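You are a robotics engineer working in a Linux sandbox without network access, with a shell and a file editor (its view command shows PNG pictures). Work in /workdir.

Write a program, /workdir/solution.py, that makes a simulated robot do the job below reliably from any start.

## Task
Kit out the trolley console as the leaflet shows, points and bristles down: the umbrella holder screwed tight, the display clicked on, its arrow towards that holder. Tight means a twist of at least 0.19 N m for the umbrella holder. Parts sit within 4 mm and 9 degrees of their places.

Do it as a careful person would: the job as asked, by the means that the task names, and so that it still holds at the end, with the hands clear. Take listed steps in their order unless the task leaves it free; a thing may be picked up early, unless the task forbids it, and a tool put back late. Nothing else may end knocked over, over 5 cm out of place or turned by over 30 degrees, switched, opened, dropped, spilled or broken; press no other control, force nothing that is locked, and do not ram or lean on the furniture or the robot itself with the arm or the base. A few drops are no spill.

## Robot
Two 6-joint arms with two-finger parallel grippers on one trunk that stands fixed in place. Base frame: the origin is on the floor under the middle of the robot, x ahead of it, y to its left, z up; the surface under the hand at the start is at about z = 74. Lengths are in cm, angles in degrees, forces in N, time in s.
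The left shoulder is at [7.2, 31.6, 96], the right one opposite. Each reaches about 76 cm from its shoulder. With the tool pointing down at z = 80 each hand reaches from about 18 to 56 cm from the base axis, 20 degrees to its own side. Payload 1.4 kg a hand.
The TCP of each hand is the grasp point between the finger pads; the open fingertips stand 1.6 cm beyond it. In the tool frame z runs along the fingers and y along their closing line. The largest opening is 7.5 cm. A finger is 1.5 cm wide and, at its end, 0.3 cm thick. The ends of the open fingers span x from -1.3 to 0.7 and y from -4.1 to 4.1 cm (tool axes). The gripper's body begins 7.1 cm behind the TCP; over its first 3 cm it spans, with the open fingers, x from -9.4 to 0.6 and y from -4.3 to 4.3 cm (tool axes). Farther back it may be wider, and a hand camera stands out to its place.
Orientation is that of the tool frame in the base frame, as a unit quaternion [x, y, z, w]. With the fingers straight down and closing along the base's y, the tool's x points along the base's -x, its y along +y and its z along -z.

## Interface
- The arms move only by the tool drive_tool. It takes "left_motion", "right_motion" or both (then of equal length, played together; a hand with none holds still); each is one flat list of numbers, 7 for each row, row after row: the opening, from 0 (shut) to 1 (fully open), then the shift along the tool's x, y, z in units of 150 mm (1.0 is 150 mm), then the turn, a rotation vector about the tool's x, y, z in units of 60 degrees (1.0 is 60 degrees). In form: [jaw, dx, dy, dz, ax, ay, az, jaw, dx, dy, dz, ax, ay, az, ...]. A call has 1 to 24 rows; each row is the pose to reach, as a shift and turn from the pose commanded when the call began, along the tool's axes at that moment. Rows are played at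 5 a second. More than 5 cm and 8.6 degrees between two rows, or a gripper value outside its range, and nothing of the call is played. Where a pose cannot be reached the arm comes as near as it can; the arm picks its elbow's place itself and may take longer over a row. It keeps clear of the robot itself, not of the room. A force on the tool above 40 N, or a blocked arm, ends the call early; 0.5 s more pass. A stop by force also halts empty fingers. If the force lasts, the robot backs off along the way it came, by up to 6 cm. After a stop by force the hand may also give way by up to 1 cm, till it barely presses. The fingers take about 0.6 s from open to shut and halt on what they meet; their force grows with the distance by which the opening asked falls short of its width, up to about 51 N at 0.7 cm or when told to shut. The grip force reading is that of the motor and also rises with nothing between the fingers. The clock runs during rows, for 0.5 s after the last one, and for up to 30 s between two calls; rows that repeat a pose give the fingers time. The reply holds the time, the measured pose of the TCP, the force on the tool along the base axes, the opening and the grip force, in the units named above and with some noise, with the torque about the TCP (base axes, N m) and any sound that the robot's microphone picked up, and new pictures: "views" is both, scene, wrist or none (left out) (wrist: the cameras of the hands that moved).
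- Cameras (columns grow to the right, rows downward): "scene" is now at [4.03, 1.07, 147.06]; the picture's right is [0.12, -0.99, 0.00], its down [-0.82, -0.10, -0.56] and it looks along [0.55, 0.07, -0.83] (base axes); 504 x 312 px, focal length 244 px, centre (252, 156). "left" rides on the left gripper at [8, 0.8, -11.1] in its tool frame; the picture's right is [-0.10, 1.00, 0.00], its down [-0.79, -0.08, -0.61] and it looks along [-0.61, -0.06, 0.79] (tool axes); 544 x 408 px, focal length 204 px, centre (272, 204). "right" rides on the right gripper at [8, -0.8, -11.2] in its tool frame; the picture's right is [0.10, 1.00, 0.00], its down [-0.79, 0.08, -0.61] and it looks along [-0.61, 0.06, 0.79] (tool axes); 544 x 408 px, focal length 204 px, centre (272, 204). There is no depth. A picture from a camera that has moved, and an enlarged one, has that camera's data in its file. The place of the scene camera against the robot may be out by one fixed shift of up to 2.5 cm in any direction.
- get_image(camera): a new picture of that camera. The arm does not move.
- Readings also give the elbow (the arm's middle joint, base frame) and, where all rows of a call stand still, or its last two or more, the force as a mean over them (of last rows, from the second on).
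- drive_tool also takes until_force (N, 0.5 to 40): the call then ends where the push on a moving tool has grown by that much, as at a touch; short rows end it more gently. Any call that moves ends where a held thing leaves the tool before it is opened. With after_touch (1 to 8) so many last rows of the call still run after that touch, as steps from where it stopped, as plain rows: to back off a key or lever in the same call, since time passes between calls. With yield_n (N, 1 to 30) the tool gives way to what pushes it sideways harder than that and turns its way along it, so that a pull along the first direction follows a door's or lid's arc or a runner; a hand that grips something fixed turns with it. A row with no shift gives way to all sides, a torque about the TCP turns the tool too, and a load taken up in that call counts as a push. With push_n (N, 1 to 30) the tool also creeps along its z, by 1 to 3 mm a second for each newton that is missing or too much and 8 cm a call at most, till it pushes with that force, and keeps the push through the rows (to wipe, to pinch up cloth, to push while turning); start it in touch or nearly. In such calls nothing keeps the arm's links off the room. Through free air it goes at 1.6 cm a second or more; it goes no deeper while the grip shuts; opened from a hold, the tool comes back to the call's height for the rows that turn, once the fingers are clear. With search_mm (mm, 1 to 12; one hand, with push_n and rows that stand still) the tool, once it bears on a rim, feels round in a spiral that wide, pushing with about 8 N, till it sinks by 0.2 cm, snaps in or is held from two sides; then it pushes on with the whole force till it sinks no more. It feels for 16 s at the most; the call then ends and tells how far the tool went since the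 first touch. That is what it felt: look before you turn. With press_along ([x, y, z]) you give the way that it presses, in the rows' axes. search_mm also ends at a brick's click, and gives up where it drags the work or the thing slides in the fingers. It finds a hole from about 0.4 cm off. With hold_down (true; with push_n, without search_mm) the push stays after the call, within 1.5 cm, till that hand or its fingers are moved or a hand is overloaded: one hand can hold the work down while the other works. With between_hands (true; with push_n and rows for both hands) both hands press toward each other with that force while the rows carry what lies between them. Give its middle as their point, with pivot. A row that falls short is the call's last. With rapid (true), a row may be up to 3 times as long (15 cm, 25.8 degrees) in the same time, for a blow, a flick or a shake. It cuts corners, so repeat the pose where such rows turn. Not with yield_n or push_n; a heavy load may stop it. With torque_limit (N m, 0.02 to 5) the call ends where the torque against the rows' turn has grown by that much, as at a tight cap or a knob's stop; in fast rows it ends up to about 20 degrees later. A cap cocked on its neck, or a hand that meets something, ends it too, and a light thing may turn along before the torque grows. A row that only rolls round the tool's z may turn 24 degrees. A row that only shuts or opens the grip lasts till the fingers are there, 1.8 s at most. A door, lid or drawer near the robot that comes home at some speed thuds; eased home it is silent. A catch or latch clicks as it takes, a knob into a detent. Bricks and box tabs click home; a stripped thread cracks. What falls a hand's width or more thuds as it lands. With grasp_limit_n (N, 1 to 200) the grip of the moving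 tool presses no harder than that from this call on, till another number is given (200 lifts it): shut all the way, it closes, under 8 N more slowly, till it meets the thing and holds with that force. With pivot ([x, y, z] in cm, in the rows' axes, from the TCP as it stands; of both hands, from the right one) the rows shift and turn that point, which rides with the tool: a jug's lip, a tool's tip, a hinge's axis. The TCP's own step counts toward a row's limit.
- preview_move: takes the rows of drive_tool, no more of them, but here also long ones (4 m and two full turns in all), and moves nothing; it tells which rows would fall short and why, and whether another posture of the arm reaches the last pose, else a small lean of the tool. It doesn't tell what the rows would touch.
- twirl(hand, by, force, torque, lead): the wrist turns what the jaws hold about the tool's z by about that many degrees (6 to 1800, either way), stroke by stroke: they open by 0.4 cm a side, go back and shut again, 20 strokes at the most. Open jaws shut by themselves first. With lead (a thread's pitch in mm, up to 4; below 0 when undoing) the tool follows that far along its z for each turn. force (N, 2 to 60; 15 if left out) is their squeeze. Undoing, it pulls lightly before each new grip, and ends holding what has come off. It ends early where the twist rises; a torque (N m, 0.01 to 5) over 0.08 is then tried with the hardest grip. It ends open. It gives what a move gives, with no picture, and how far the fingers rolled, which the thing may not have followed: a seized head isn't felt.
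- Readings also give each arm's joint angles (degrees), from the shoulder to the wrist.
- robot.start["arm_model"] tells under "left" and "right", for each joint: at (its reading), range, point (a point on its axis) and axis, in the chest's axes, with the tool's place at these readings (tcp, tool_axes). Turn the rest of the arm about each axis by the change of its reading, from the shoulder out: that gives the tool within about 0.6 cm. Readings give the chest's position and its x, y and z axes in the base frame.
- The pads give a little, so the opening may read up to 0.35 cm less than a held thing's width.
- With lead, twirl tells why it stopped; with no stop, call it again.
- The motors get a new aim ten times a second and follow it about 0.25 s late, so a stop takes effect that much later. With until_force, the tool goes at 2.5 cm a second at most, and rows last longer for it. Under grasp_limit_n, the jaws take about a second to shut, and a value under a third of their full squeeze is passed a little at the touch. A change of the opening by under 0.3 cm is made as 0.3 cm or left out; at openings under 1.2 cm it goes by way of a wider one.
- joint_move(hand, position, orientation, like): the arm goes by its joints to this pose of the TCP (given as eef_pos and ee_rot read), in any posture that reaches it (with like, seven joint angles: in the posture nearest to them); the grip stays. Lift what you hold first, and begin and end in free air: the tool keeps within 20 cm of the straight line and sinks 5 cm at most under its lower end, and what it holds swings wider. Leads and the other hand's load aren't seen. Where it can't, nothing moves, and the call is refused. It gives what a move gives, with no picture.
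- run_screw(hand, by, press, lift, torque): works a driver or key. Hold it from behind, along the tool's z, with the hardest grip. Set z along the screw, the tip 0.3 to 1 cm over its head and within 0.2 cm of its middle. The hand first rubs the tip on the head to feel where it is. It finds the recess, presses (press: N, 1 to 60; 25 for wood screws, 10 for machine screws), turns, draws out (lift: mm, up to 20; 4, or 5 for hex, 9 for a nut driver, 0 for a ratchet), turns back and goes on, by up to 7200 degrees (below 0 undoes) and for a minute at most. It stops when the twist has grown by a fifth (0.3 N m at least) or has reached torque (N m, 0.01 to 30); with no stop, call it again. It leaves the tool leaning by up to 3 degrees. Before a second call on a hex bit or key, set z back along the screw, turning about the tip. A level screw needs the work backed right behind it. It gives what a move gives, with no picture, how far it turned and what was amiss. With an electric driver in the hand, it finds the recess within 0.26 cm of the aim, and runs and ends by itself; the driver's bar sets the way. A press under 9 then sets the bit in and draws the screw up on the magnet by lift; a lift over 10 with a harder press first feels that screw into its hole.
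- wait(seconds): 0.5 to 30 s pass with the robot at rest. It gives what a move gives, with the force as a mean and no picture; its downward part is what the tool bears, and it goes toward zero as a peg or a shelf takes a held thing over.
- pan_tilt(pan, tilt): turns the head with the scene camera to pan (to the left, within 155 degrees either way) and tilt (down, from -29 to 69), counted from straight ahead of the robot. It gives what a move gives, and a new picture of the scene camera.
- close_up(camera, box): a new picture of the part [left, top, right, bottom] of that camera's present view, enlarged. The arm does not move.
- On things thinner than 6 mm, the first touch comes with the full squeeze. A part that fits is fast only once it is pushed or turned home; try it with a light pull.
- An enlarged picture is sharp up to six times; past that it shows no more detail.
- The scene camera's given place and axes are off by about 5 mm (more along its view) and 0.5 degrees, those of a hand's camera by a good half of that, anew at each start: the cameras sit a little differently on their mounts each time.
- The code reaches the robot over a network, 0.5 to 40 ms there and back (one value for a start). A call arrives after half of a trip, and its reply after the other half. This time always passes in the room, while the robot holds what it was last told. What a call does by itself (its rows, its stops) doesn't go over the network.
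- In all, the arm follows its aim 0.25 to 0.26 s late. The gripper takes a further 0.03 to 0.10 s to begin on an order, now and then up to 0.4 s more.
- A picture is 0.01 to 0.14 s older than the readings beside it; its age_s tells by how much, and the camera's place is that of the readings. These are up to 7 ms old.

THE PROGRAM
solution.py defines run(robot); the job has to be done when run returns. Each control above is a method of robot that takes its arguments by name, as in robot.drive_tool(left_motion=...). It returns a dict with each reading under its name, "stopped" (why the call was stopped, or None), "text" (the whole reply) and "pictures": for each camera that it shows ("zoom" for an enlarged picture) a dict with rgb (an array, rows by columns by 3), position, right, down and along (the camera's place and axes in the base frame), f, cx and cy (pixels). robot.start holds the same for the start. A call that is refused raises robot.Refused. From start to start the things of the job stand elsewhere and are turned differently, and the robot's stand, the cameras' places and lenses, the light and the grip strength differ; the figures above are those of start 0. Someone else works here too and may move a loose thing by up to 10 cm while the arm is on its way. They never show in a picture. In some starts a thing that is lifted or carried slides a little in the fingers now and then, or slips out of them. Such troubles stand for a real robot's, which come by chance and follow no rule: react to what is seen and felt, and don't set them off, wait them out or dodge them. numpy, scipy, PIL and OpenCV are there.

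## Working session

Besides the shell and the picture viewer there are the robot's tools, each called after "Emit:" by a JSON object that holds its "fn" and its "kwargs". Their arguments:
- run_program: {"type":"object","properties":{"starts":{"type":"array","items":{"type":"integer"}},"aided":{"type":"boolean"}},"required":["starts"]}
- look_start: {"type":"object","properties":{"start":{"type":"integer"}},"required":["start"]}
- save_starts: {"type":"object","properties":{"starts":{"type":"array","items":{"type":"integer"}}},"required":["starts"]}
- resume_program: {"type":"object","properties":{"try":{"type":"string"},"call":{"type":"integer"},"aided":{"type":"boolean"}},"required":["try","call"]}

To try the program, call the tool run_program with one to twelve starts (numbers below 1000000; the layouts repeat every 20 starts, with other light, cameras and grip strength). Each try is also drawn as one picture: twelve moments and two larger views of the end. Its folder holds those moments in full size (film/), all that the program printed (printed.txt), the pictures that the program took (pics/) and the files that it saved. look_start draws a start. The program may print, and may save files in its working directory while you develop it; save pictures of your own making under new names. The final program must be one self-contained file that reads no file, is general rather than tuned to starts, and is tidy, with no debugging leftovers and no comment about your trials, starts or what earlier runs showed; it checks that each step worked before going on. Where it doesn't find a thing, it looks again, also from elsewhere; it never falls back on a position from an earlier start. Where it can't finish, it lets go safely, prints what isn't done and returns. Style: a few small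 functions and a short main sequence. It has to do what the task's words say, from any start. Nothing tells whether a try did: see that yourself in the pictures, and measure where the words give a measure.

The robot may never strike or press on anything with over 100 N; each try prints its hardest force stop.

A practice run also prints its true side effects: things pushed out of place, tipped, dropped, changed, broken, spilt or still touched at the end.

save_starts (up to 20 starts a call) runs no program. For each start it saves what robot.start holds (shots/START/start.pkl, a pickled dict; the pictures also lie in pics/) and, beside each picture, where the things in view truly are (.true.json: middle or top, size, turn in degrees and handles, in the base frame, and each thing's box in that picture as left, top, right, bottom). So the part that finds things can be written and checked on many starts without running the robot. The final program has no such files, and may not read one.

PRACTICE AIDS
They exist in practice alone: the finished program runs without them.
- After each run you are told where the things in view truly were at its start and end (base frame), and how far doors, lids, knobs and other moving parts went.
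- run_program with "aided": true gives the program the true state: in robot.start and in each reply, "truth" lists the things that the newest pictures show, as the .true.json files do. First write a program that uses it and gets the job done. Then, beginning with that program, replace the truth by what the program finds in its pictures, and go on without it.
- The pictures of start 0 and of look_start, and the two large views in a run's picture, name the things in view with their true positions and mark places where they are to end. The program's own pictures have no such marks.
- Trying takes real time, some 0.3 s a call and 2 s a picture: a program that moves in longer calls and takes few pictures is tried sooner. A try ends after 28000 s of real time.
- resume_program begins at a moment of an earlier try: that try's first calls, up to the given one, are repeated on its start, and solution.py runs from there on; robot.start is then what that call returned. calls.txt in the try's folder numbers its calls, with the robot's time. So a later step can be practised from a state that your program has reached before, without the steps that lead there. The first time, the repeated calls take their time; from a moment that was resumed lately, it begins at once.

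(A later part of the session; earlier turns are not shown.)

```bash
cd /workdir && wc -l src/*.py && cat src/a_geometry.py src/b_shapes.py src/c_kit.py
```

```text
  130 src/a_geometry.py
  113 src/b_shapes.py
  152 src/c_kit.py
  178 src/d_vision.py
   67 src/debug.py
  157 src/e_arm.py
   28 src/exp0.py
    9 src/exp1.py
   25 src/exp2.py
   22 src/exp3.py
   23 src/exp4.py
   24 src/exp5.py
  181 src/f_bench.py
  254 src/g_plan.py
  276 src/h_steps.py
   87 src/i_main.py
 1726 total
from functools import lru_cache
from itertools import product

import cv2
import numpy as np
from scipy import ndimage
from scipy.sparse import csr_matrix
from scipy.sparse.csgraph import dijkstra
from scipy.spatial import ConvexHull, KDTree
from scipy.spatial.transform import Rotation

TABLE = 74.0
GIVE = 0.011  # cm by which a hand gives way to a newton, unseen by the readings
TIGHT = 0.45  # N m as read, which includes the wrist's own friction
UP, FLAT = np.array([0.0, 0.0, 1.0]), np.array([1.0, 1.0, 0.0])


# ---------------------------------------------------------------- poses (4 x 4, cm and degrees)

def pose(at=(0, 0, 0), yaw=0.0, pitch=0.0, roll=0.0):
    """The pose turned about z, then y, then x; any of the arguments may be an array."""
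    angles = np.stack(np.broadcast_arrays(yaw, pitch, roll, np.asarray(at)[..., 0])[:3], -1)
    T = np.zeros(angles.shape[:-1] + (4, 4))
    T[..., :3, :3] = Rotation.from_euler("ZYX", angles.reshape(-1, 3), True).as_matrix().reshape(T.shape[:-2] + (3, 3))
    T[..., :3, 3] = at
    T[..., 3, 3] = 1
    return T


inv = np.linalg.inv


def norm(v):
    return np.linalg.norm(v, axis=-1)


def unit(v):
    return v / (norm(v)[..., None] + 1e-12)


def wrap(angle):
    return (angle + 180) % 360 - 180


def carry(T, points):
    """The points (n x 3) in the frame in which T is given."""
    return np.asarray(points) @ np.swapaxes(T[..., :3, :3], -1, -2) + T[..., None, :3, 3]


def shifted(T, by):
    return pose(by) @ T


def yaw_of(T):
    return np.degrees(np.arctan2(T[..., 1, 0], T[..., 0, 0]))


def upright(T, height):
    return pose([T[0, 3], T[1, 3], height], yaw_of(T))


def step(x):
    """The pose for six numbers: a shift and a rotation vector in radians."""
    T = np.eye(4)
    T[:3, :3], T[:3, 3] = Rotation.from_rotvec(x[3:]).as_matrix(), x[:3]
    return T


def step_between(A, B):
    D = inv(A) @ B
    return np.r_[D[:3, 3], Rotation.from_matrix(D[:3, :3]).as_rotvec()]


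def spread(shift, turn):
    """The covariance of a step, from deviations in cm and degrees."""
    return np.diag(np.r_[np.ones(3) * shift, np.radians(np.ones(3) * turn)] ** 2 + 1e-10)


def gap_between(A, B):
    """How far two poses lie apart, in cm and in degrees."""
    x = step_between(A, B)
    return norm(x[:3]), np.degrees(norm(x[3:]))


# ---------------------------------------------------------------- the arms' links

SHOULDER = {"left": np.array([6.0, 30.0, 96.0]), "right": np.array([6.0, -30.0, 96.0])}
SHOULDER_OUT, UPPER_ARM, FOREARM, FOREARM_RISE, WRIST, PALM, PALM_OUT = 2.0, 26.4, 25.22, 13.76, 7.4, 16.65, 4.4
JOINT_RANGE = np.array([[-140, 140], [-40, 118], [24, 175], [-88, 88], [-80, 80], [-118, 118]], float)


def links(side, q):
    """The frames of shoulder, elbow, wrist, palm and tool for six joint angles."""
    q = np.moveaxis(np.asarray(q, float), -1, 0)
    shoulder = pose(SHOULDER[side], q[0]) @ pose([SHOULDER_OUT, 0, 0], pitch=q[1])
    elbow = shoulder @ pose([0, 0, UPPER_ARM], pitch=q[2] - FOREARM_RISE)
    wrist = elbow @ pose([0, 0, FOREARM], pitch=q[3] + FOREARM_RISE)
    palm = wrist @ pose([0, 0, WRIST], roll=q[4])
    return shoulder, elbow, wrist, palm, palm @ pose(yaw=q[5]) @ pose([PALM_OUT, 0, PALM])


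def joints(side, T):
    """The joint angles for tool poses, and how far each pose lies beyond the stretched arm."""
    x, z = T[..., :3, 0], T[..., :3, 2]
    palm = T[..., :3, 3] - PALM * z - PALM_OUT * x - SHOULDER[side]
    out = unit(palm * [1, 1, 0])
    across = np.cross(UP, out)
    dip = np.arctan2((z * out).sum(-1), z[..., 2])
    far = norm(palm[..., :2]) - WRIST * np.sin(dip) - SHOULDER_OUT
    high = palm[..., 2] - WRIST * np.cos(dip)
    stretch = (far ** 2 + high ** 2 - UPPER_ARM ** 2 - FOREARM ** 2) / (2 * UPPER_ARM * FOREARM)
    bend = np.arccos(np.clip(stretch, -1, 1))
    lean = np.arctan2(far, high) - np.arctan2(FOREARM * np.sin(bend), UPPER_ARM + FOREARM * np.cos(bend))
    unrolled = np.cos(dip)[..., None] * out - np.sin(dip)[..., None] * UP
    roll = np.arctan2((np.cross(unrolled, x) * z).sum(-1), (unrolled * x).sum(-1))
    swing = -np.arcsin(np.clip((z * across).sum(-1), -1, 1))
    q = np.stack([np.arctan2(out[..., 1], out[..., 0]), lean, bend, dip - lean - bend, swing, roll], -1)
    return wrap(np.degrees(q) + [0, 0, FOREARM_RISE, -FOREARM_RISE, 0, 0]), np.maximum(stretch - 1, 0)


def off_trunk(side, T):
    """How far the hand's corners keep from the plate that bears the arms, and from the shoulder."""
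    corners = carry(T, [(9.5, 0, -11.5), (-4.4, 0, -20)] + [(x, y, -6.3) for x in (-9.4, 0.6) for y in (-5, 5)])
    off_plate = np.maximum(corners[..., 0] - 17, corners[..., 2] - 91.5)
    return np.minimum(off_plate, norm((corners - SHOULDER[side])[..., :2]) - 9).min(-1)


def tool_pose(at, heading, lean=0.0):
    """Fingers down, the camera on the side opposite to the heading, the tips leaning out along it."""
    return pose(at, heading, 180 - np.asarray(lean))


# ---------------------------------------------------------------- shapes, built from convex solids

def tints(rgb):
    """Brightness and two measures of colour that shading leaves alone."""
    r, g, b = np.moveaxis(np.asarray(rgb, np.float32), -1, 0)
    total = r + g + b + 60
    return np.stack([0.3 * r + 0.59 * g + 0.11 * b + 20, 4 * (r - g) / total, 4 * (g - b) / total], -1)


class Solid:
    """A convex piece in one colour; one without a colour only hides things or is in the way."""

    def __init__(self, points, colour=None):
        hull = ConvexHull(points)
        self.points = hull.points[hull.vertices]
        self.middle = (self.points.min(0) + self.points.max(0)) / 2
        self.radius = norm(self.points - self.middle).max()
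        self.tint = np.full(3, np.nan) if colour is None else tints(colour)
        self.planes, plane_of = np.unique(hull.equations.round(5) + 0.0, axis=0, return_inverse=True)
        ends = np.stack([np.roll(hull.simplices, -1, 1), np.roll(hull.simplices, -2, 1)], -1).reshape(-1, 2)
        sides = np.stack([np.repeat(plane_of, 3), plane_of[hull.neighbors].ravel()], -1)
        ends, sides = hull.points[ends[sides[:, 0] < sides[:, 1]]], sides[sides[:, 0] < sides[:, 1]]
        cuts = np.ceil(norm(ends[:, 1] - ends[:, 0]) / 0.15).astype(int)
        self.edge_sides = np.repeat(sides, cuts, 0)
        self.edge_runs = np.repeat((ends[:, 1] - ends[:, 0]) / cuts[:, None], cuts, 0)
        counts = np.arange(cuts.sum()) - np.repeat(np.cumsum(cuts) - cuts, cuts) + 0.5
        self.edge_points = np.repeat(ends[:, 0], cuts, 0) + counts[:, None] * self.edge_runs

    def outline(self, eye):
        """Points of the outline as seen from the eye, their edges, and the outward directions."""
        facing = self.planes @ np.r_[eye, 1] > 0
        on = facing[self.edge_sides[:, 0]] != facing[self.edge_sides[:, 1]]
        points, runs = self.edge_points[on], self.edge_runs[on]
        outward = np.cross(points - eye, runs)
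        return points, runs, outward * np.sign(outward @ (eye - self.points.mean(0)))[:, None]

    def depth(self, eye, rays):
        """How far unit rays from the eye run before they meet the solid."""
        depth = np.full(len(rays), np.inf)
        near = norm(self.middle - eye) ** 2 - (rays @ (self.middle - eye)) ** 2 < self.radius ** 2
        if near.any():
            slope = rays[near] @ self.planes[:, :3].T + 1e-12
            cut = -(self.planes @ np.r_[eye, 1]) / slope
            enter, leave = np.where(slope < 0, cut, -np.inf).max(1), np.where(slope > 0, cut, np.inf).min(1)
            depth[near] = np.where((enter < leave) & (enter > 0), enter, np.inf)
        return depth

    def distance(self, points, most):
        """Roughly how far points lie outside the solid, counted up to `most`."""
        distance = np.full(len(points), float(most))
        near = ((points > self.points.min(0) - most) & (points < self.points.max(0) + most)).all(1)
        distance[near] = (points[near] @ self.planes[:, :3].T + self.planes[:, 3]).max(1, initial=-np.inf)
        return np.minimum(distance, most)


def turned(profile, colour=None, at=(0, 0), sides=24):
    """A round solid from (radius, height) pairs."""
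    a = np.linspace(0, 2 * np.pi, sides, endpoint=False)
    return Solid(np.vstack([np.c_[at[0] + r * np.cos(a), at[1] + r * np.sin(a), z + 0 * a] for r, z in profile]), colour)


def rod(width, low, high, colour=None, at=(0, 0), sides=24):
    return turned([(width / 2, low), (width / 2, high)], colour, at, sides)


def slab(long, wide, low, high, colour=None, at=(0, 0), corner=0.0, bevel=0.0):
    """A box with rounded upright edges and a bevelled top."""
    a = np.radians(np.concatenate([np.linspace(0.1, 89.9, 8) + 90 * k for k in range(4)]))
    way = np.c_[np.cos(a), np.sin(a)]
    rim = at + corner * way + np.sign(way) * (np.array([long, wide]) / 2 - corner)
    levels = (rim, low), (rim, high - bevel), (rim - bevel * way, high)
    return Solid(np.vstack([np.c_[outline, z + 0 * a] for outline, z in levels]), colour)


def disc(width, thick, height, colour):
    """A disc that stands on its rim."""
    return Solid(carry(pose([0, 0, height], roll=90), rod(width, -thick / 2, thick / 2, sides=36).points), colour)


def surface(solids, spacing):
    """Points spread over the corners, edges and faces of solids."""
    points = [solid.points for solid in solids] + [solid.edge_points for solid in solids]
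    for solid in solids:
        grid = np.mgrid[tuple(map(slice, solid.points.min(0), solid.points.max(0) + spacing, [spacing] * 3))].reshape(3, -1).T
        out = grid @ solid.planes[:, :3].T + solid.planes[:, 3]
        grid = (grid - out.max(1)[:, None] * solid.planes[out.argmax(1), :3])[abs(out.max(1)) < spacing]
        points.append(grid[solid.distance(grid, 1) < 0.01])
    points = np.vstack(points)
    return points[np.unique(np.round(points / spacing), axis=0, return_index=True)[1]]


class Thing:
    """Solids that move together; the pose is kept relative to what the thing stands on or is held by."""

    missing, play = False, spread(0.02 * FLAT, 0.05 * UP)

    def __init__(self, name, solids, local=None, parent=None):
        self.name, self.solids, self.local, self.parent = name, solids, local, parent

    @property
    def pose(self):
        return self.local if self.parent is None else self.parent.pose @ self.local

    @pose.setter
    def pose(self, T):
        self.local = T if self.parent is None else inv(self.parent.pose) @ T

    def attach(self, parent):
        T = self.pose
        self.parent = parent
        self.pose = T


# ---------------------------------------------------------------- the kit

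GREY, DARK, BLACK, WHITE, STEEL = (100, 100, 106), (55, 54, 56), (22, 22, 24), (225, 220, 215), (150, 145, 145)
WOOD, WOOD_SIDE, BARE_WOOD, TABLE_TOP = (170, 120, 80), (105, 72, 42), (215, 175, 125), (175, 155, 118)
ORANGE, YELLOW, GOLD, RED = (245, 115, 50), (235, 210, 50), (215, 165, 35), (185, 35, 30)
PINK, GREEN, BLUE, SCREEN = (215, 50, 95), (35, 100, 55), (45, 80, 165), (200, 205, 160)
DECK, BLOCK_TOP = 3.6, 2.4
TEE_HOLES = [(-5.5 + 2.8 * k, -6.6) for k in range(6)]


def console_solids():
    flat = DECK, DECK + 0.004
    holes = [(1.26, (-5.5, 5.0)), (0.83, (-5.5, 1.2)), (1.67, (7.2, -2.8))] + [(0.6, at) for at in TEE_HOLES]
    slots = [(10.18, 0.35, (1.4, 7.0)), (4.15, 0.5, (-3.8, -3.0)), (4.15, 0.5, (2.2, -3.0)), (1.62, 0.42, (11.2, -6.0)),
             (7.36, 3.95, (1.0, 2.2))]
    return ([slab(27, 17.55, 0.5, DECK - 0.01, DARK, corner=2.2), slab(27, 17.55, DECK - 0.01, DECK, GREY, corner=2.2),
             slab(1.78, 1.78, DECK, DECK + 0.55, ORANGE, (10.4, 0.4), 0.1), rod(0.72, DECK, 4.85, STEEL, (10.6, 5.8))]
            + [rod(4.43, *flat, BLACK, (-10.2, y), 48) for y in (-5.4, 0, 5.4)]
            + [rod(width, *flat, BLACK, at) for width, at in holes]
            + [slab(long, wide, *flat, BLACK, at) for long, wide, at in slots])


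def block_solids():
    return [slab(19, 24, 0, BLOCK_TOP - 0.01, WOOD_SIDE), slab(19, 24, BLOCK_TOP - 0.01, BLOCK_TOP, WOOD)]


def ball(colour):
    return [turned([(2.135 * np.sin(a), 2.135 * (1 - np.cos(a))) for a in np.linspace(0, np.pi, 17)], colour, sides=32)]


def tee(long, colour):
    return [turned([(0.07, 0), (0.27, 0.85), (0.27, long - 1.1)], colour),
            turned([(0.27, long - 1.1), (0.5, long - 0.3), (0.5, long)], colour)]


def chip(colour):
    return [disc(3.98, 0.33, 2.0, colour), disc(2.43, 0.35, 2.0, WHITE)]


def holder():
    return [rod(3.8, 0, 1.6, BLACK, sides=36), turned([(1.7, 1.6), (1.7, 9.4), (1.6, 9.5)], STEEL, sides=36),
            rod(3.0, 9.5, 9.505, BLACK, sides=36)]


def display():
    arrow = Solid([(x, y, z) for x, y in ((-0.67, 0.8), (0.67, 0.8), (0, 1.53)) for z in (1.7, 1.705)], RED)
    return [slab(4.35, 4.35, 0, 1.67, BLACK, corner=0.75, bevel=0.1), slab(3.33, 3.33, 1.67, 1.7, SCREEN), arrow]


def card():
    return [slab(10, 0.18, 0, 11, WHITE), slab(9.96, 0.02, 9.24, 10.93, GREEN, (0, -0.09))]


def finder():
    return ([slab(7.18, 3.77, 0, 9.66, WHITE, corner=0.7, bevel=0.22), slab(5.37, 0.1, 2.97, 7.72, BLACK, (0, -1.89))]
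            + [rod(2.36, 9.66, 10.2, BLACK, (x, 0)) for x in (-1.57, 1.57)])


def pen():
    return [turned([(0.35, 0), (0.62, 0.3), (0.62, 6.28)], WHITE), turned([(0.66, 6.28), (0.66, 9.26), (0.58, 9.6)], BLUE)]


def pencil():
    return [turned([(0.06, 0), (0.39, 1.7)], BARE_WOOD), rod(0.78, 1.7, 8.9, GREEN)]


def cleaner():
    return [rod(1.58, 0, 1.35, WHITE), turned([(0.82, 1.35), (0.82, 3.13), (0.68, 4.82)], GOLD),
            turned([(0.68, 4.82), (0.9, 7.9), (0.76, 9.1)], GOLD)]


def fork():
    prongs = [slab(0.5, 0.26, 0, 3.6, STEEL, (x, 0)) for x in (-0.5, 0.5)]
    return [slab(2.14, 0.82, 3.6, 7.6, RED, corner=0.35, bevel=0.4), *prongs]


ANY_WAY, BY_FACES, BY_SIDES, ONE_WAY = range(0, 360, 15), (0, 180), (0, 90, 180, 270), (0,)


class Part(Thing):
    """A part: where it waits on its block, where it goes on the console, and how wide and high it is gripped."""

    def __init__(self, name, solids, block, at, place, width, height, headings=ANY_WAY, spins=None, rim=DECK):
        super().__init__(name, solids, pose(at), block)
        self.block, self.home, self.place = block, pose(at), pose(place)
        self.width, self.height, self.headings, self.spins = width, height, headings, np.array(spins or headings)
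        self.rim, self.clips, self.fast, self.tried = rim, name == "display", rim == DECK, []
        self.rests = [pose()] * (at[2] > 1) + [pose(width / 2 * UP, pitch=90)] * (headings is ANY_WAY and height > 4)
        self.points = surface(solids, 0.8)
        self.length = max(solid.points[:, 2].max() for solid in solids)

    @property
    def middle(self):
        return carry(self.pose, [self.length / 2 * UP])[0]

    @property
    def lying(self):
        return self.parent is None and self.pose[2, 2] < 0.7

    @property
    def play(self):
        if self.parent is None:
            return spread(0.3, 4)
        return spread(0.4 * FLAT, 3 * UP) if self.home[2, 3] == BLOCK_TOP else spread(0.06 * FLAT, 2.5)

    @property
    def seated(self):
        off, middle = inv(self.place) @ self.local, [self.length / 2 * UP]
        there = self.parent is not None and self.parent.name == "console" and not self.missing
        return there and self.fast and norm(carry(off, middle) - middle)[0] < 0.35 and off[2, 2] > 0.99


def make_parts(gear, tees):
    """The parts in the order of the leaflet."""
    return [
        Part("umbrella holder", holder(), gear, (5.4, -0.4, 2.4), (10.6, 5.8, DECK), 3.4, 8.0, rim=DECK + 1.25),
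        Part("display", display(), gear, (5.5, -7.8, 2.4), (10.4, 0.4, DECK), 4.4, 1.2, BY_SIDES, ONE_WAY, DECK + 0.58),
        Part("orange ball", ball(ORANGE), tees, (0, 7.8, 1.87), (-10.2, 5.4, 2.0), 4.27, 2.3),
        Part("yellow ball", ball(YELLOW), tees, (-6.2, 7.8, 1.87), (-10.2, 0, 2.0), 4.27, 2.3),
        Part("white ball", ball(WHITE), tees, (6.2, 7.8, 1.87), (-10.2, -5.4, 2.0), 4.27, 2.3),
        Part("score card", card(), gear, (3.4, 10.0, 0.4), (1.4, 7.0, 0.8), 0.2, 7.0, BY_FACES, ONE_WAY),
        Part("laser finder", finder(), gear, (-4.3, 2.8, 2.4), (1.0, 2.2, 0.8), 3.8, 7.5, BY_FACES, ONE_WAY),
        Part("marker pen", pen(), tees, (6.6, -4.5, 0.4), (-5.5, 5.0, 0.8), 1.35, 8.0),
        Part("score pencil", pencil(), tees, (2.2, -4.5, 0.4), (-5.5, 1.2, 0.8), 0.7, 7.8),
        Part("blue chip", chip(BLUE), tees, (-4.5, 1.0, 0.4), (2.2, -3.0, 2.0), 0.33, 3.4, BY_FACES),
        Part("red chip", chip(RED), tees, (4.5, 1.0, 0.4), (-3.8, -3.0, 2.0), 0.33, 3.4, BY_FACES),
        Part("groove cleaner", cleaner(), gear, (-0.5, -8.8, 0.4), (7.2, -2.8, 0.8), 1.8, 8.0),
        Part("pitch fork", fork(), gear, (-5.5, -8.8, 0.4), (11.2, -6.0, 0.8), 0.9, 6.4, BY_FACES),
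        Part("short tee 1", tee(5.4, PINK), tees, (-2.2, -9.0, 0.4), (*TEE_HOLES[5], 0.8), 1.1, 4.9),
        Part("short tee 2", tee(5.4, PINK), tees, (-6.6, -4.5, 0.4), (*TEE_HOLES[4], 0.8), 1.1, 4.9),
        Part("long tee 1", tee(7.0, WHITE), tees, (6.6, -9.0, 0.4), (*TEE_HOLES[3], 0.8), 1.1, 6.5),
        Part("long tee 2", tee(7.0, WHITE), tees, (2.2, -9.0, 0.4), (*TEE_HOLES[2], 0.8), 1.1, 6.5),
        Part("long tee 3", tee(7.0, WHITE), tees, (-6.6, -9.0, 0.4), (*TEE_HOLES[1], 0.8), 1.1, 6.5),
        Part("long tee 4", tee(7.0, WHITE), tees, (-2.2, -4.5, 0.4), (*TEE_HOLES[0], 0.8), 1.1, 6.5)]


@lru_cache
def gripper_solids(opening):
    cuts = [(1.35, -0.6, 0.26), (-0.9, -2.7, 0.59), (-5.25, -6.15, 2.36), (-6.3, -9.4, 2.36)]
    fingers = [Solid([(x, s * (opening / 2 + y), z) for z, back, thick in cuts[k:k + 2]
                      for x in (back, 0.6) for y in (0.03 - 0.04 * z, thick)], DARK if k < 2 else None)
               for s in (-1, 1) for k in range(3)]
    return fingers + [slab(10, 8.6, -9, -6.3, at=(-4.4, 0)), rod(6.5, -20, -9, at=(-4.4, 0), sides=8),
                      slab(11, 3, -13.8, -11.2, at=(4.5, 0))]


@lru_cache
def gripper_points(opening, spacing):
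    solids = gripper_solids(opening)
    return np.vstack([surface(solids[:6], spacing) + 0.2 * UP, surface(solids[6:], 2.5 * spacing)])
```

```bash
cd /workdir && cat src/d_vision.py src/e_arm.py
```

```text
# ---------------------------------------------------------------- fitting shapes to the edges in pictures

def given_pose(picture):
    T = np.eye(4)
    axes = np.c_[picture["right"], picture["down"], picture["along"]]
    T[:3, :3], T[:3, 3] = Rotation.from_matrix(axes).as_matrix(), picture["position"]
    return T


class View:
    """A picture, with the pose that its camera is believed to have."""

    def __init__(self, picture, camera):
        self.rgb, self.camera, self.f = picture["rgb"], camera, picture["f"]
        self.centre = np.array([picture["cx"], picture["cy"]]) - 0.5
        self.size = np.array(self.rgb.shape[1::-1])
        self.tints, self.heed, self.slope_maps = tints(self.rgb), 1, {}

    def pixels(self, points):
        p = carry(inv(self.camera), points)
        return p[..., :2] / np.maximum(p[..., 2:], 1e-3) * self.f + self.centre

    def rays(self, pixels):
        return unit(np.c_[(pixels - self.centre) / self.f, np.ones(len(pixels))]) @ self.camera[:3, :3].T

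    def shows(self, pixels, border=3):
        return ((pixels > border) & (pixels < self.size - 1 - border)).all(-1)

    def slopes(self, pixels, blur):
        """The change of the tints along the picture's columns and rows."""
        if blur not in self.slope_maps:
            soft = cv2.GaussianBlur(self.tints, (0, 0), blur)
            scale = np.full_like(soft, 1.25 * np.hypot(blur, 1)) * self.heed
            scale[..., 0] /= cv2.GaussianBlur(soft[..., 0], (0, 0), 6 + 2 * blur)
            self.slope_maps[blur] = [cv2.Sobel(soft, -1, d, 1 - d, ksize=1) * scale for d in (1, 0)]
        pixels = np.clip(pixels, -9, 9999).astype(np.float32)
        return [cv2.remap(m, pixels, None, cv2.INTER_LINEAR) for m in self.slope_maps[blur]]

    def first_met(self, pixels, things):
        """The solid that each pixel shows, and its tint."""
        rays, nearest = self.rays(pixels), np.full(len(pixels), np.inf)
        met, tint = np.zeros(len(pixels), np.int64), np.tile(tints(TABLE_TOP), (len(pixels), 1))
        for thing in things:
            T = inv(thing.pose)
            eye, own_rays = (T @ self.camera)[:3, 3], rays @ T[:3, :3].T
            for solid in thing.solids:
                depth = solid.depth(eye, own_rays)
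                nearer = depth < nearest
                nearest[nearer], met[nearer], tint[nearer] = depth[nearer], id(solid), solid.tint
        return met, tint

    def ignore(self, things):
        """Blind the view to the edges of things that are known."""
        met, tint = self.first_met(np.mgrid[:self.size[0], :self.size[1]].T.reshape(-1, 2), things)
        met, hidden = met.reshape(*self.size[::-1], 1), np.isnan(tint[:, 0]).reshape(*self.size[::-1], 1)
        self.heed = (ndimage.maximum_filter(met, 5) == ndimage.minimum_filter(met, 5)) & ~hidden


class Edges:
    """The points at which a view should show edges of some things, and what lies on both sides."""

    def __init__(self, view, things, others, spacing=4.0):
        self.view = view
        found = []
        for number, thing in enumerate(things):
            T = thing.pose
            for solid in thing.solids:
                points, runs, outward = solid.outline((inv(T) @ view.camera)[:3, 3])
                pixels = view.pixels(carry(T, points))
                length = norm(view.pixels(carry(T, points + runs)) - pixels) * view.shows(pixels)
                keep = np.diff(np.floor(np.cumsum(length) / spacing + 0.5), prepend=0) > 0
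                found.append((carry(T, points[keep]), outward[keep] @ T[:3, :3].T,
                              np.full(keep.sum(), id(solid)), np.full(keep.sum(), number)))
        points, outward, solid, owner = (np.concatenate(column) for column in zip(*found))
        normals, pixels, n = unit(outward @ view.camera[:3, :2]), view.pixels(points), len(points)
        met, tint = view.first_met(np.vstack([pixels - 0.8 * normals, pixels + 2 * normals]), [*things, *others])
        change = np.c_[np.log(tint[n:, 0] / tint[:n, 0]), tint[n:, 1:] - tint[:n, 1:]]
        keep = (met[:n] == solid) & (norm(change) > 0.1)
        self.points, self.normals, self.owner, self.solid = points[keep], normals[keep], owner[keep], solid[keep]
        self.change = change[keep]

    def strength(self, pixels, blur):
        """How well the picture shows the expected edges at these pixels (any number of tries x edges)."""
        along_x, along_y = self.view.slopes(pixels, blur)
        normals, change = self.normals.astype(np.float32), self.change.astype(np.float32)
        slope = along_x * normals[:, :1] + along_y * normals[:, 1:]
        bright = slope[..., 0] * np.where(change[:, 0] < 0, -1, 1).astype(np.float32)
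        bright = np.maximum(bright, -bright * np.clip(1.6 - 1.6 * abs(change[:, 0]), 0, 1))
        hue = change[:, 1:] / np.maximum(norm(change[:, 1:]), 0.4)[:, None]
        colour = slope[..., 1] * hue[:, 0] + slope[..., 2] * hue[:, 1]
        return np.maximum(np.hypot(bright, np.maximum(colour, 0)) + np.minimum(colour, 0), 0)

    def score(self, motions, blur):
        """The share of the edges that is seen, for each of many motions of the things."""
        strength = self.strength(self.view.pixels(carry(motions, self.points)), blur)
        return (strength ** 2 / (strength ** 2 + 0.2 ** 2)).sum(1) / max(len(self.points), 1)

    def offsets(self, motion, reach):
        """How many pixels outward the likeliest edge lies from each point, and how clear it is."""
        steps = np.arange(-np.ceil(reach) - 1, np.ceil(reach) + 2)
        pixels = self.view.pixels(carry(motion, self.points)) + steps[:, None, None] * self.normals
        s = self.strength(pixels, 1.0 if reach < 12 else 2.0)
        peaks = np.where((s[1:-1] > s[:-2]) & (s[1:-1] >= s[2:]), s[1:-1], 0)
        clear = peaks ** 2 / (peaks ** 2 + 0.12 ** 2)
        best = (peaks / (peaks + 0.5) * np.exp(-(steps[1:-1, None] / reach) ** 2)).argmax(0)
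        each = np.arange(len(best))
        before, at, after = s[best, each], s[best + 1, each], s[best + 2, each]
        between = np.clip((after - before) / np.maximum(2 * (2 * at - before - after), 1e-6), -0.5, 0.5)
        return steps[best + 1] + between, clear[best, each]

    def leverage(self, motion, frame):
        """By how many pixels each edge moves outward for a small step of the frame."""
        points = carry(motion, self.points)
        p = carry(inv(self.view.camera), points)
        way = np.c_[self.normals, -(self.normals * p[:, :2]).sum(1) / p[:, 2]] * (self.view.f / p[:, 2:])
        way = way @ self.view.camera[:3, :3].T @ frame[:3, :3]
        return np.c_[way, np.cross(carry(inv(frame), points), way)]


class Fit:
    """The motion of some things, about a frame and within a spread, that lays their edges on the pictures' edges."""

    def __init__(self, views, things, others, frame, doubt):
        self.frame, self.trust = frame, inv(doubt)
        self.x, self.seen, self.count, self.doubt = np.zeros(6), 0.0, 0, doubt
        self.edges = self.edges_at(views, things, others, 6.0)
        if self.edges:
            reach = max(self.blur_of(e, doubt) for e in self.edges)
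            results = [self.settle(x, min(2.5 * reach, 6 + reach / 2)) for x in self.guesses(doubt, reach)]
            self.x = max(results, key=lambda r: r[1] - 0.002 * r[0] @ self.trust @ r[0])[0]
            self.edges = self.edges_at(views, things, others, 3.0)
        if self.edges:
            self.x, self.seen, self.doubt = self.settle(self.x, 3)
            self.count = sum(len(e.points) for e in self.edges)

    @property
    def motion(self):
        return self.frame @ step(self.x) @ inv(self.frame)

    def edges_at(self, views, things, others, spacing):
        moved = [Thing(t.name, t.solids, self.motion @ t.pose) for t in things]
        edges = [Edges(view, moved, others, spacing) for view in views]
        for e in edges:
            e.points = carry(inv(self.motion), e.points)
        return [e for e in edges if len(e.points) > 5]

    def blur_of(self, edges, doubt):
        J = edges.leverage(np.eye(4), self.frame)
        return np.sqrt(np.percentile((J @ doubt * J).sum(1), 75))

    def guesses(self, doubt, reach, tries=2500):
        """A few different steps from which to start."""
        if reach < 2.5:
            return [np.zeros(6)]
        xs = 1.2 * np.random.default_rng(0).standard_normal((tries, 6)) @ np.linalg.cholesky(doubt).T
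        motions = np.tile(np.eye(4), (tries, 1, 1))
        motions[:, :3, :3], motions[:, :3, 3] = Rotation.from_rotvec(xs[:, 3:]).as_matrix(), xs[:, :3]
        motions = self.frame @ motions @ inv(self.frame)
        score = sum(e.score(motions, 2.0 if self.blur_of(e, doubt) < 12 else 4.0) * len(e.points) for e in self.edges)
        return [np.zeros(6), *xs[np.argsort(-score)[:5]]]

    def settle(self, x, reach):
        """Gauss-Newton steps with a shrinking search; gives the step, the share of edges seen and the covariance."""
        for reach in [r for r in reach * 0.7 ** np.arange(12) if r > 2.5] + [2.5, 2, 2]:
            frame = self.frame @ step(x)
            motion = frame @ inv(self.frame)
            J = np.vstack([e.leverage(motion, frame) for e in self.edges])
            offset, clear = np.hstack([e.offsets(motion, reach) for e in self.edges])
            change = np.zeros(6)
            for width in (reach, reach / 2, reach / 3):
                weight = 0.5 * clear / (1 + ((offset - J @ change) / width) ** 2) ** 2 / width ** 2
                normal = J.T * weight @ J / 4 + self.trust
                change = np.linalg.solve(normal, J.T * weight @ offset / 4 - self.trust @ x)
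            x = step_between(self.frame, frame @ step(change))
        self.agree = clear * np.exp(-((offset - J @ change) / 1.5) ** 2)
        return x, self.agree.mean(), inv(normal)


# ---------------------------------------------------------------- an arm that learns how its readings err

class Trouble(Exception):
    """A step did not work."""


class Missing(Trouble):
    """A thing is not where it was believed to be."""

    def __init__(self, thing):
        super().__init__(f"the {thing.name} is not where it was")
        thing.missing = True


class Arm:
    """Moves in true poses. Its errors are six joint offsets, a shift of the arm, and a rest that holds nearby."""

    NEARBY = spread(0.4, 0.7)

    def __init__(self, robot, side):
        self.robot, self.side, self.jaw, self.held = robot, side, 7.5, None
        self.errors = np.zeros(15)
        self.doubt = np.diag(np.r_[0.6, 1.2, 3, 4.5, 1.8, 2.2, 0.7, 0.7, 0.6, np.zeros(6)] ** 2)
        self.doubt[9:, 9:] = self.NEARBY
        self.hand = Thing("hand", [])
        self.limbs = [Thing("limb", [rod(8, -3, long + 3, sides=8)]) for long in (UPPER_ARM, FOREARM, WRIST)]
        self.take(robot.start)
        self.command, self.seen_at = self.read, self.pose
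        self.given_mount = self.mount = inv(self.read) @ given_pose(robot.start["pictures"][side])
        outward = 1 if side == "left" else -1
        self.rest_pose = tool_pose([22, 50 * outward, 100], 50 * outward, 15)

    def take(self, reply):
        self.reply = reply
        self.force, self.moment = (np.array(reply[f"{self.side}_{name}"]) for name in ("force", "moment"))
        self.opening = reply[self.side + "_gripper_width"]
        self.hand.solids = gripper_solids(round(self.opening, 1))
        self.read = pose(reply[self.side + "_eef_pos"])
        self.read[:3, :3] = Rotation.from_quat(reply[self.side + "_ee_rot"]).as_matrix()
        self.refresh()

    def refresh(self):
        for thing, T in zip([*self.limbs, self.hand], self.frames(joints(self.side, self.read)[0])):
            thing.pose = T

    @property
    def pose(self):
        return self.hand.pose

    @property
    def aim(self):
        return self.frames(joints(self.side, self.command)[0])[-1]

    def shift(self, errors):
        middle = np.array([0, 20, 85, 75, 0, 0])
        tools = links(self.side, [middle, middle + errors[:6]])[-1]
        return errors[6:9] + tools[0, :3, 3] - tools[1, :3, 3]

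    def frames(self, q, errors=None):
        """The true frames of shoulder, elbow, wrist and tool at these readings of the joints."""
        errors = self.errors if errors is None else errors
        shoulder, elbow, wrist, _, tool = shifted(np.array(links(self.side, q + errors[:6])), self.shift(errors))
        return shoulder, elbow, wrist, tool @ step(errors[9:])

    def angles(self, T):
        """The joint readings for true tool poses, and by how many degrees they keep off their ends."""
        true, beyond = joints(self.side, shifted(T @ inv(step(self.errors[9:])), -self.shift(self.errors)))
        q = true - self.errors[:6]
        slack = np.minimum(q - JOINT_RANGE[:, 0], JOINT_RANGE[:, 1] - q).min(-1) - 100 * beyond
        return q, np.minimum(slack, 3 * off_trunk(self.side, T))

    def raised(self, T, height):
        """A tool pose so much higher, and tipped outward if the arm does not get there otherwise."""
        axis, higher = np.cross(unit((T[:3, 3] - SHOULDER[self.side]) * FLAT), UP), shifted(T, height * UP)
        for tip in np.radians(np.linspace(0, 3 * height, 10)):
            higher[:3, :3] = Rotation.from_rotvec(tip * axis).as_matrix() @ T[:3, :3]
            if self.angles(higher)[1] > 3:
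                break
        return higher

    def see(self, picture):
        """A view from a picture of the hand's camera, which also tells the latest readings."""
        self.read = given_pose(picture) @ inv(self.given_mount)
        if abs(self.force[2]) < 4:  # a free arm rests near its command, the record of which stops put out of step
            self.command = self.command @ step(0.33 * step_between(self.command, self.read))
        self.refresh()
        return View(picture, self.pose @ self.mount)

    def expect(self):
        """The covariance of the true tool pose here, and how that pose changes with the errors."""
        far, turn = gap_between(self.seen_at, self.pose)
        kept = np.r_[np.ones(9), np.full(6, np.exp(-far / 15 - turn / 60))]
        self.errors, self.doubt = self.errors * kept, self.doubt * np.outer(kept, kept)
        self.doubt[9:, 9:] += self.NEARBY * (1.2 - kept[-1] ** 2)
        self.refresh()
        self.seen_at, q = self.pose, joints(self.side, self.read)[0]
        change = np.array([step_between(self.pose, self.frames(q, self.errors + e / 1e3)[-1]) * 1e3 for e in np.eye(15)]).T
        return change @ self.doubt @ change.T, change

    def learn(self, fit, doubt, change):
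        """A Kalman update from a fit of standing things: they seem to have moved against the tool's error."""
        gain = self.doubt @ change.T @ inv(doubt)
        true = inv(fit.motion) @ self.pose
        self.doubt = self.doubt - gain @ (doubt - fit.doubt) @ gain.T
        for _ in range(3):
            self.errors = self.errors + gain @ step_between(self.pose, true)
            self.refresh()

    def drive(self, poses, **how):
        """Play true tool poses as rows; tells why they were stopped, if they were."""
        commands = links(self.side, self.angles(np.array(poses))[0])[-1]
        for first in range(0, len(commands), 24):
            chunk = commands[first:first + 24]
            steps = np.array([step_between(self.command, T) for T in chunk])
            rows = np.c_[np.full(len(chunk), self.jaw / 7.5), steps[:, :3] / 15, np.degrees(steps[:, 3:]) / 60]
            self.take(self.robot.drive_tool(**{self.side + "_motion": rows.round(5).ravel().tolist()}, **how))
            self.stopped = self.reply["stopped"] or ("out of reach" in self.reply["text"] and "out of reach")
            self.command = self.read if self.stopped else chunk[-1]
            if self.stopped:
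                break
        return self.stopped

    def sweep(self, way):
        """Follow a finely spaced way of joint readings through free air, gently at both ends."""
        tools = self.frames(way)[-1]
        pace = np.max([np.array(gap_between(A, B)) / [5, 8] for A, B in zip(tools[::10], tools[1::10])])
        self.drive(tools[np.linspace(0, len(tools) - 1, int(1.15 * pace * len(tools)) + 4).round().astype(int)[1:]])
        if self.stopped:
            raise Trouble("the arm was stopped on its way")

    def move(self, goal, speed=8.0, rest=0, **how):
        """A straight move at so many cm a second."""
        return self.drive(line(self.aim, goal, speed / 5) + [goal] * rest, **how)

    def nudge(self, goal, **how):
        """A move that also makes up for how far the tool now stands off its aim."""
        return self.move(goal @ inv(self.pose) @ self.aim, **how)

    def open(self, width):
        self.jaw = float(np.clip(width, 0, 7.5))
        self.drive([self.aim] * 3)

    def holds(self, part):
        return part.width / 8 < self.opening < part.width + 0.3

    def lose(self):
        self.held.attach(None)
        self.held.missing, self.held = True, None


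def line(start, goal, spacing):
    """Poses on the straight way from one pose to another."""
    far, turn = gap_between(start, goal)
    count = int(max(far / spacing, turn / min(7, 4 * spacing))) + 1
    return [start @ step(step_between(start, goal) * k / count) for k in range(1, count + 1)]
```

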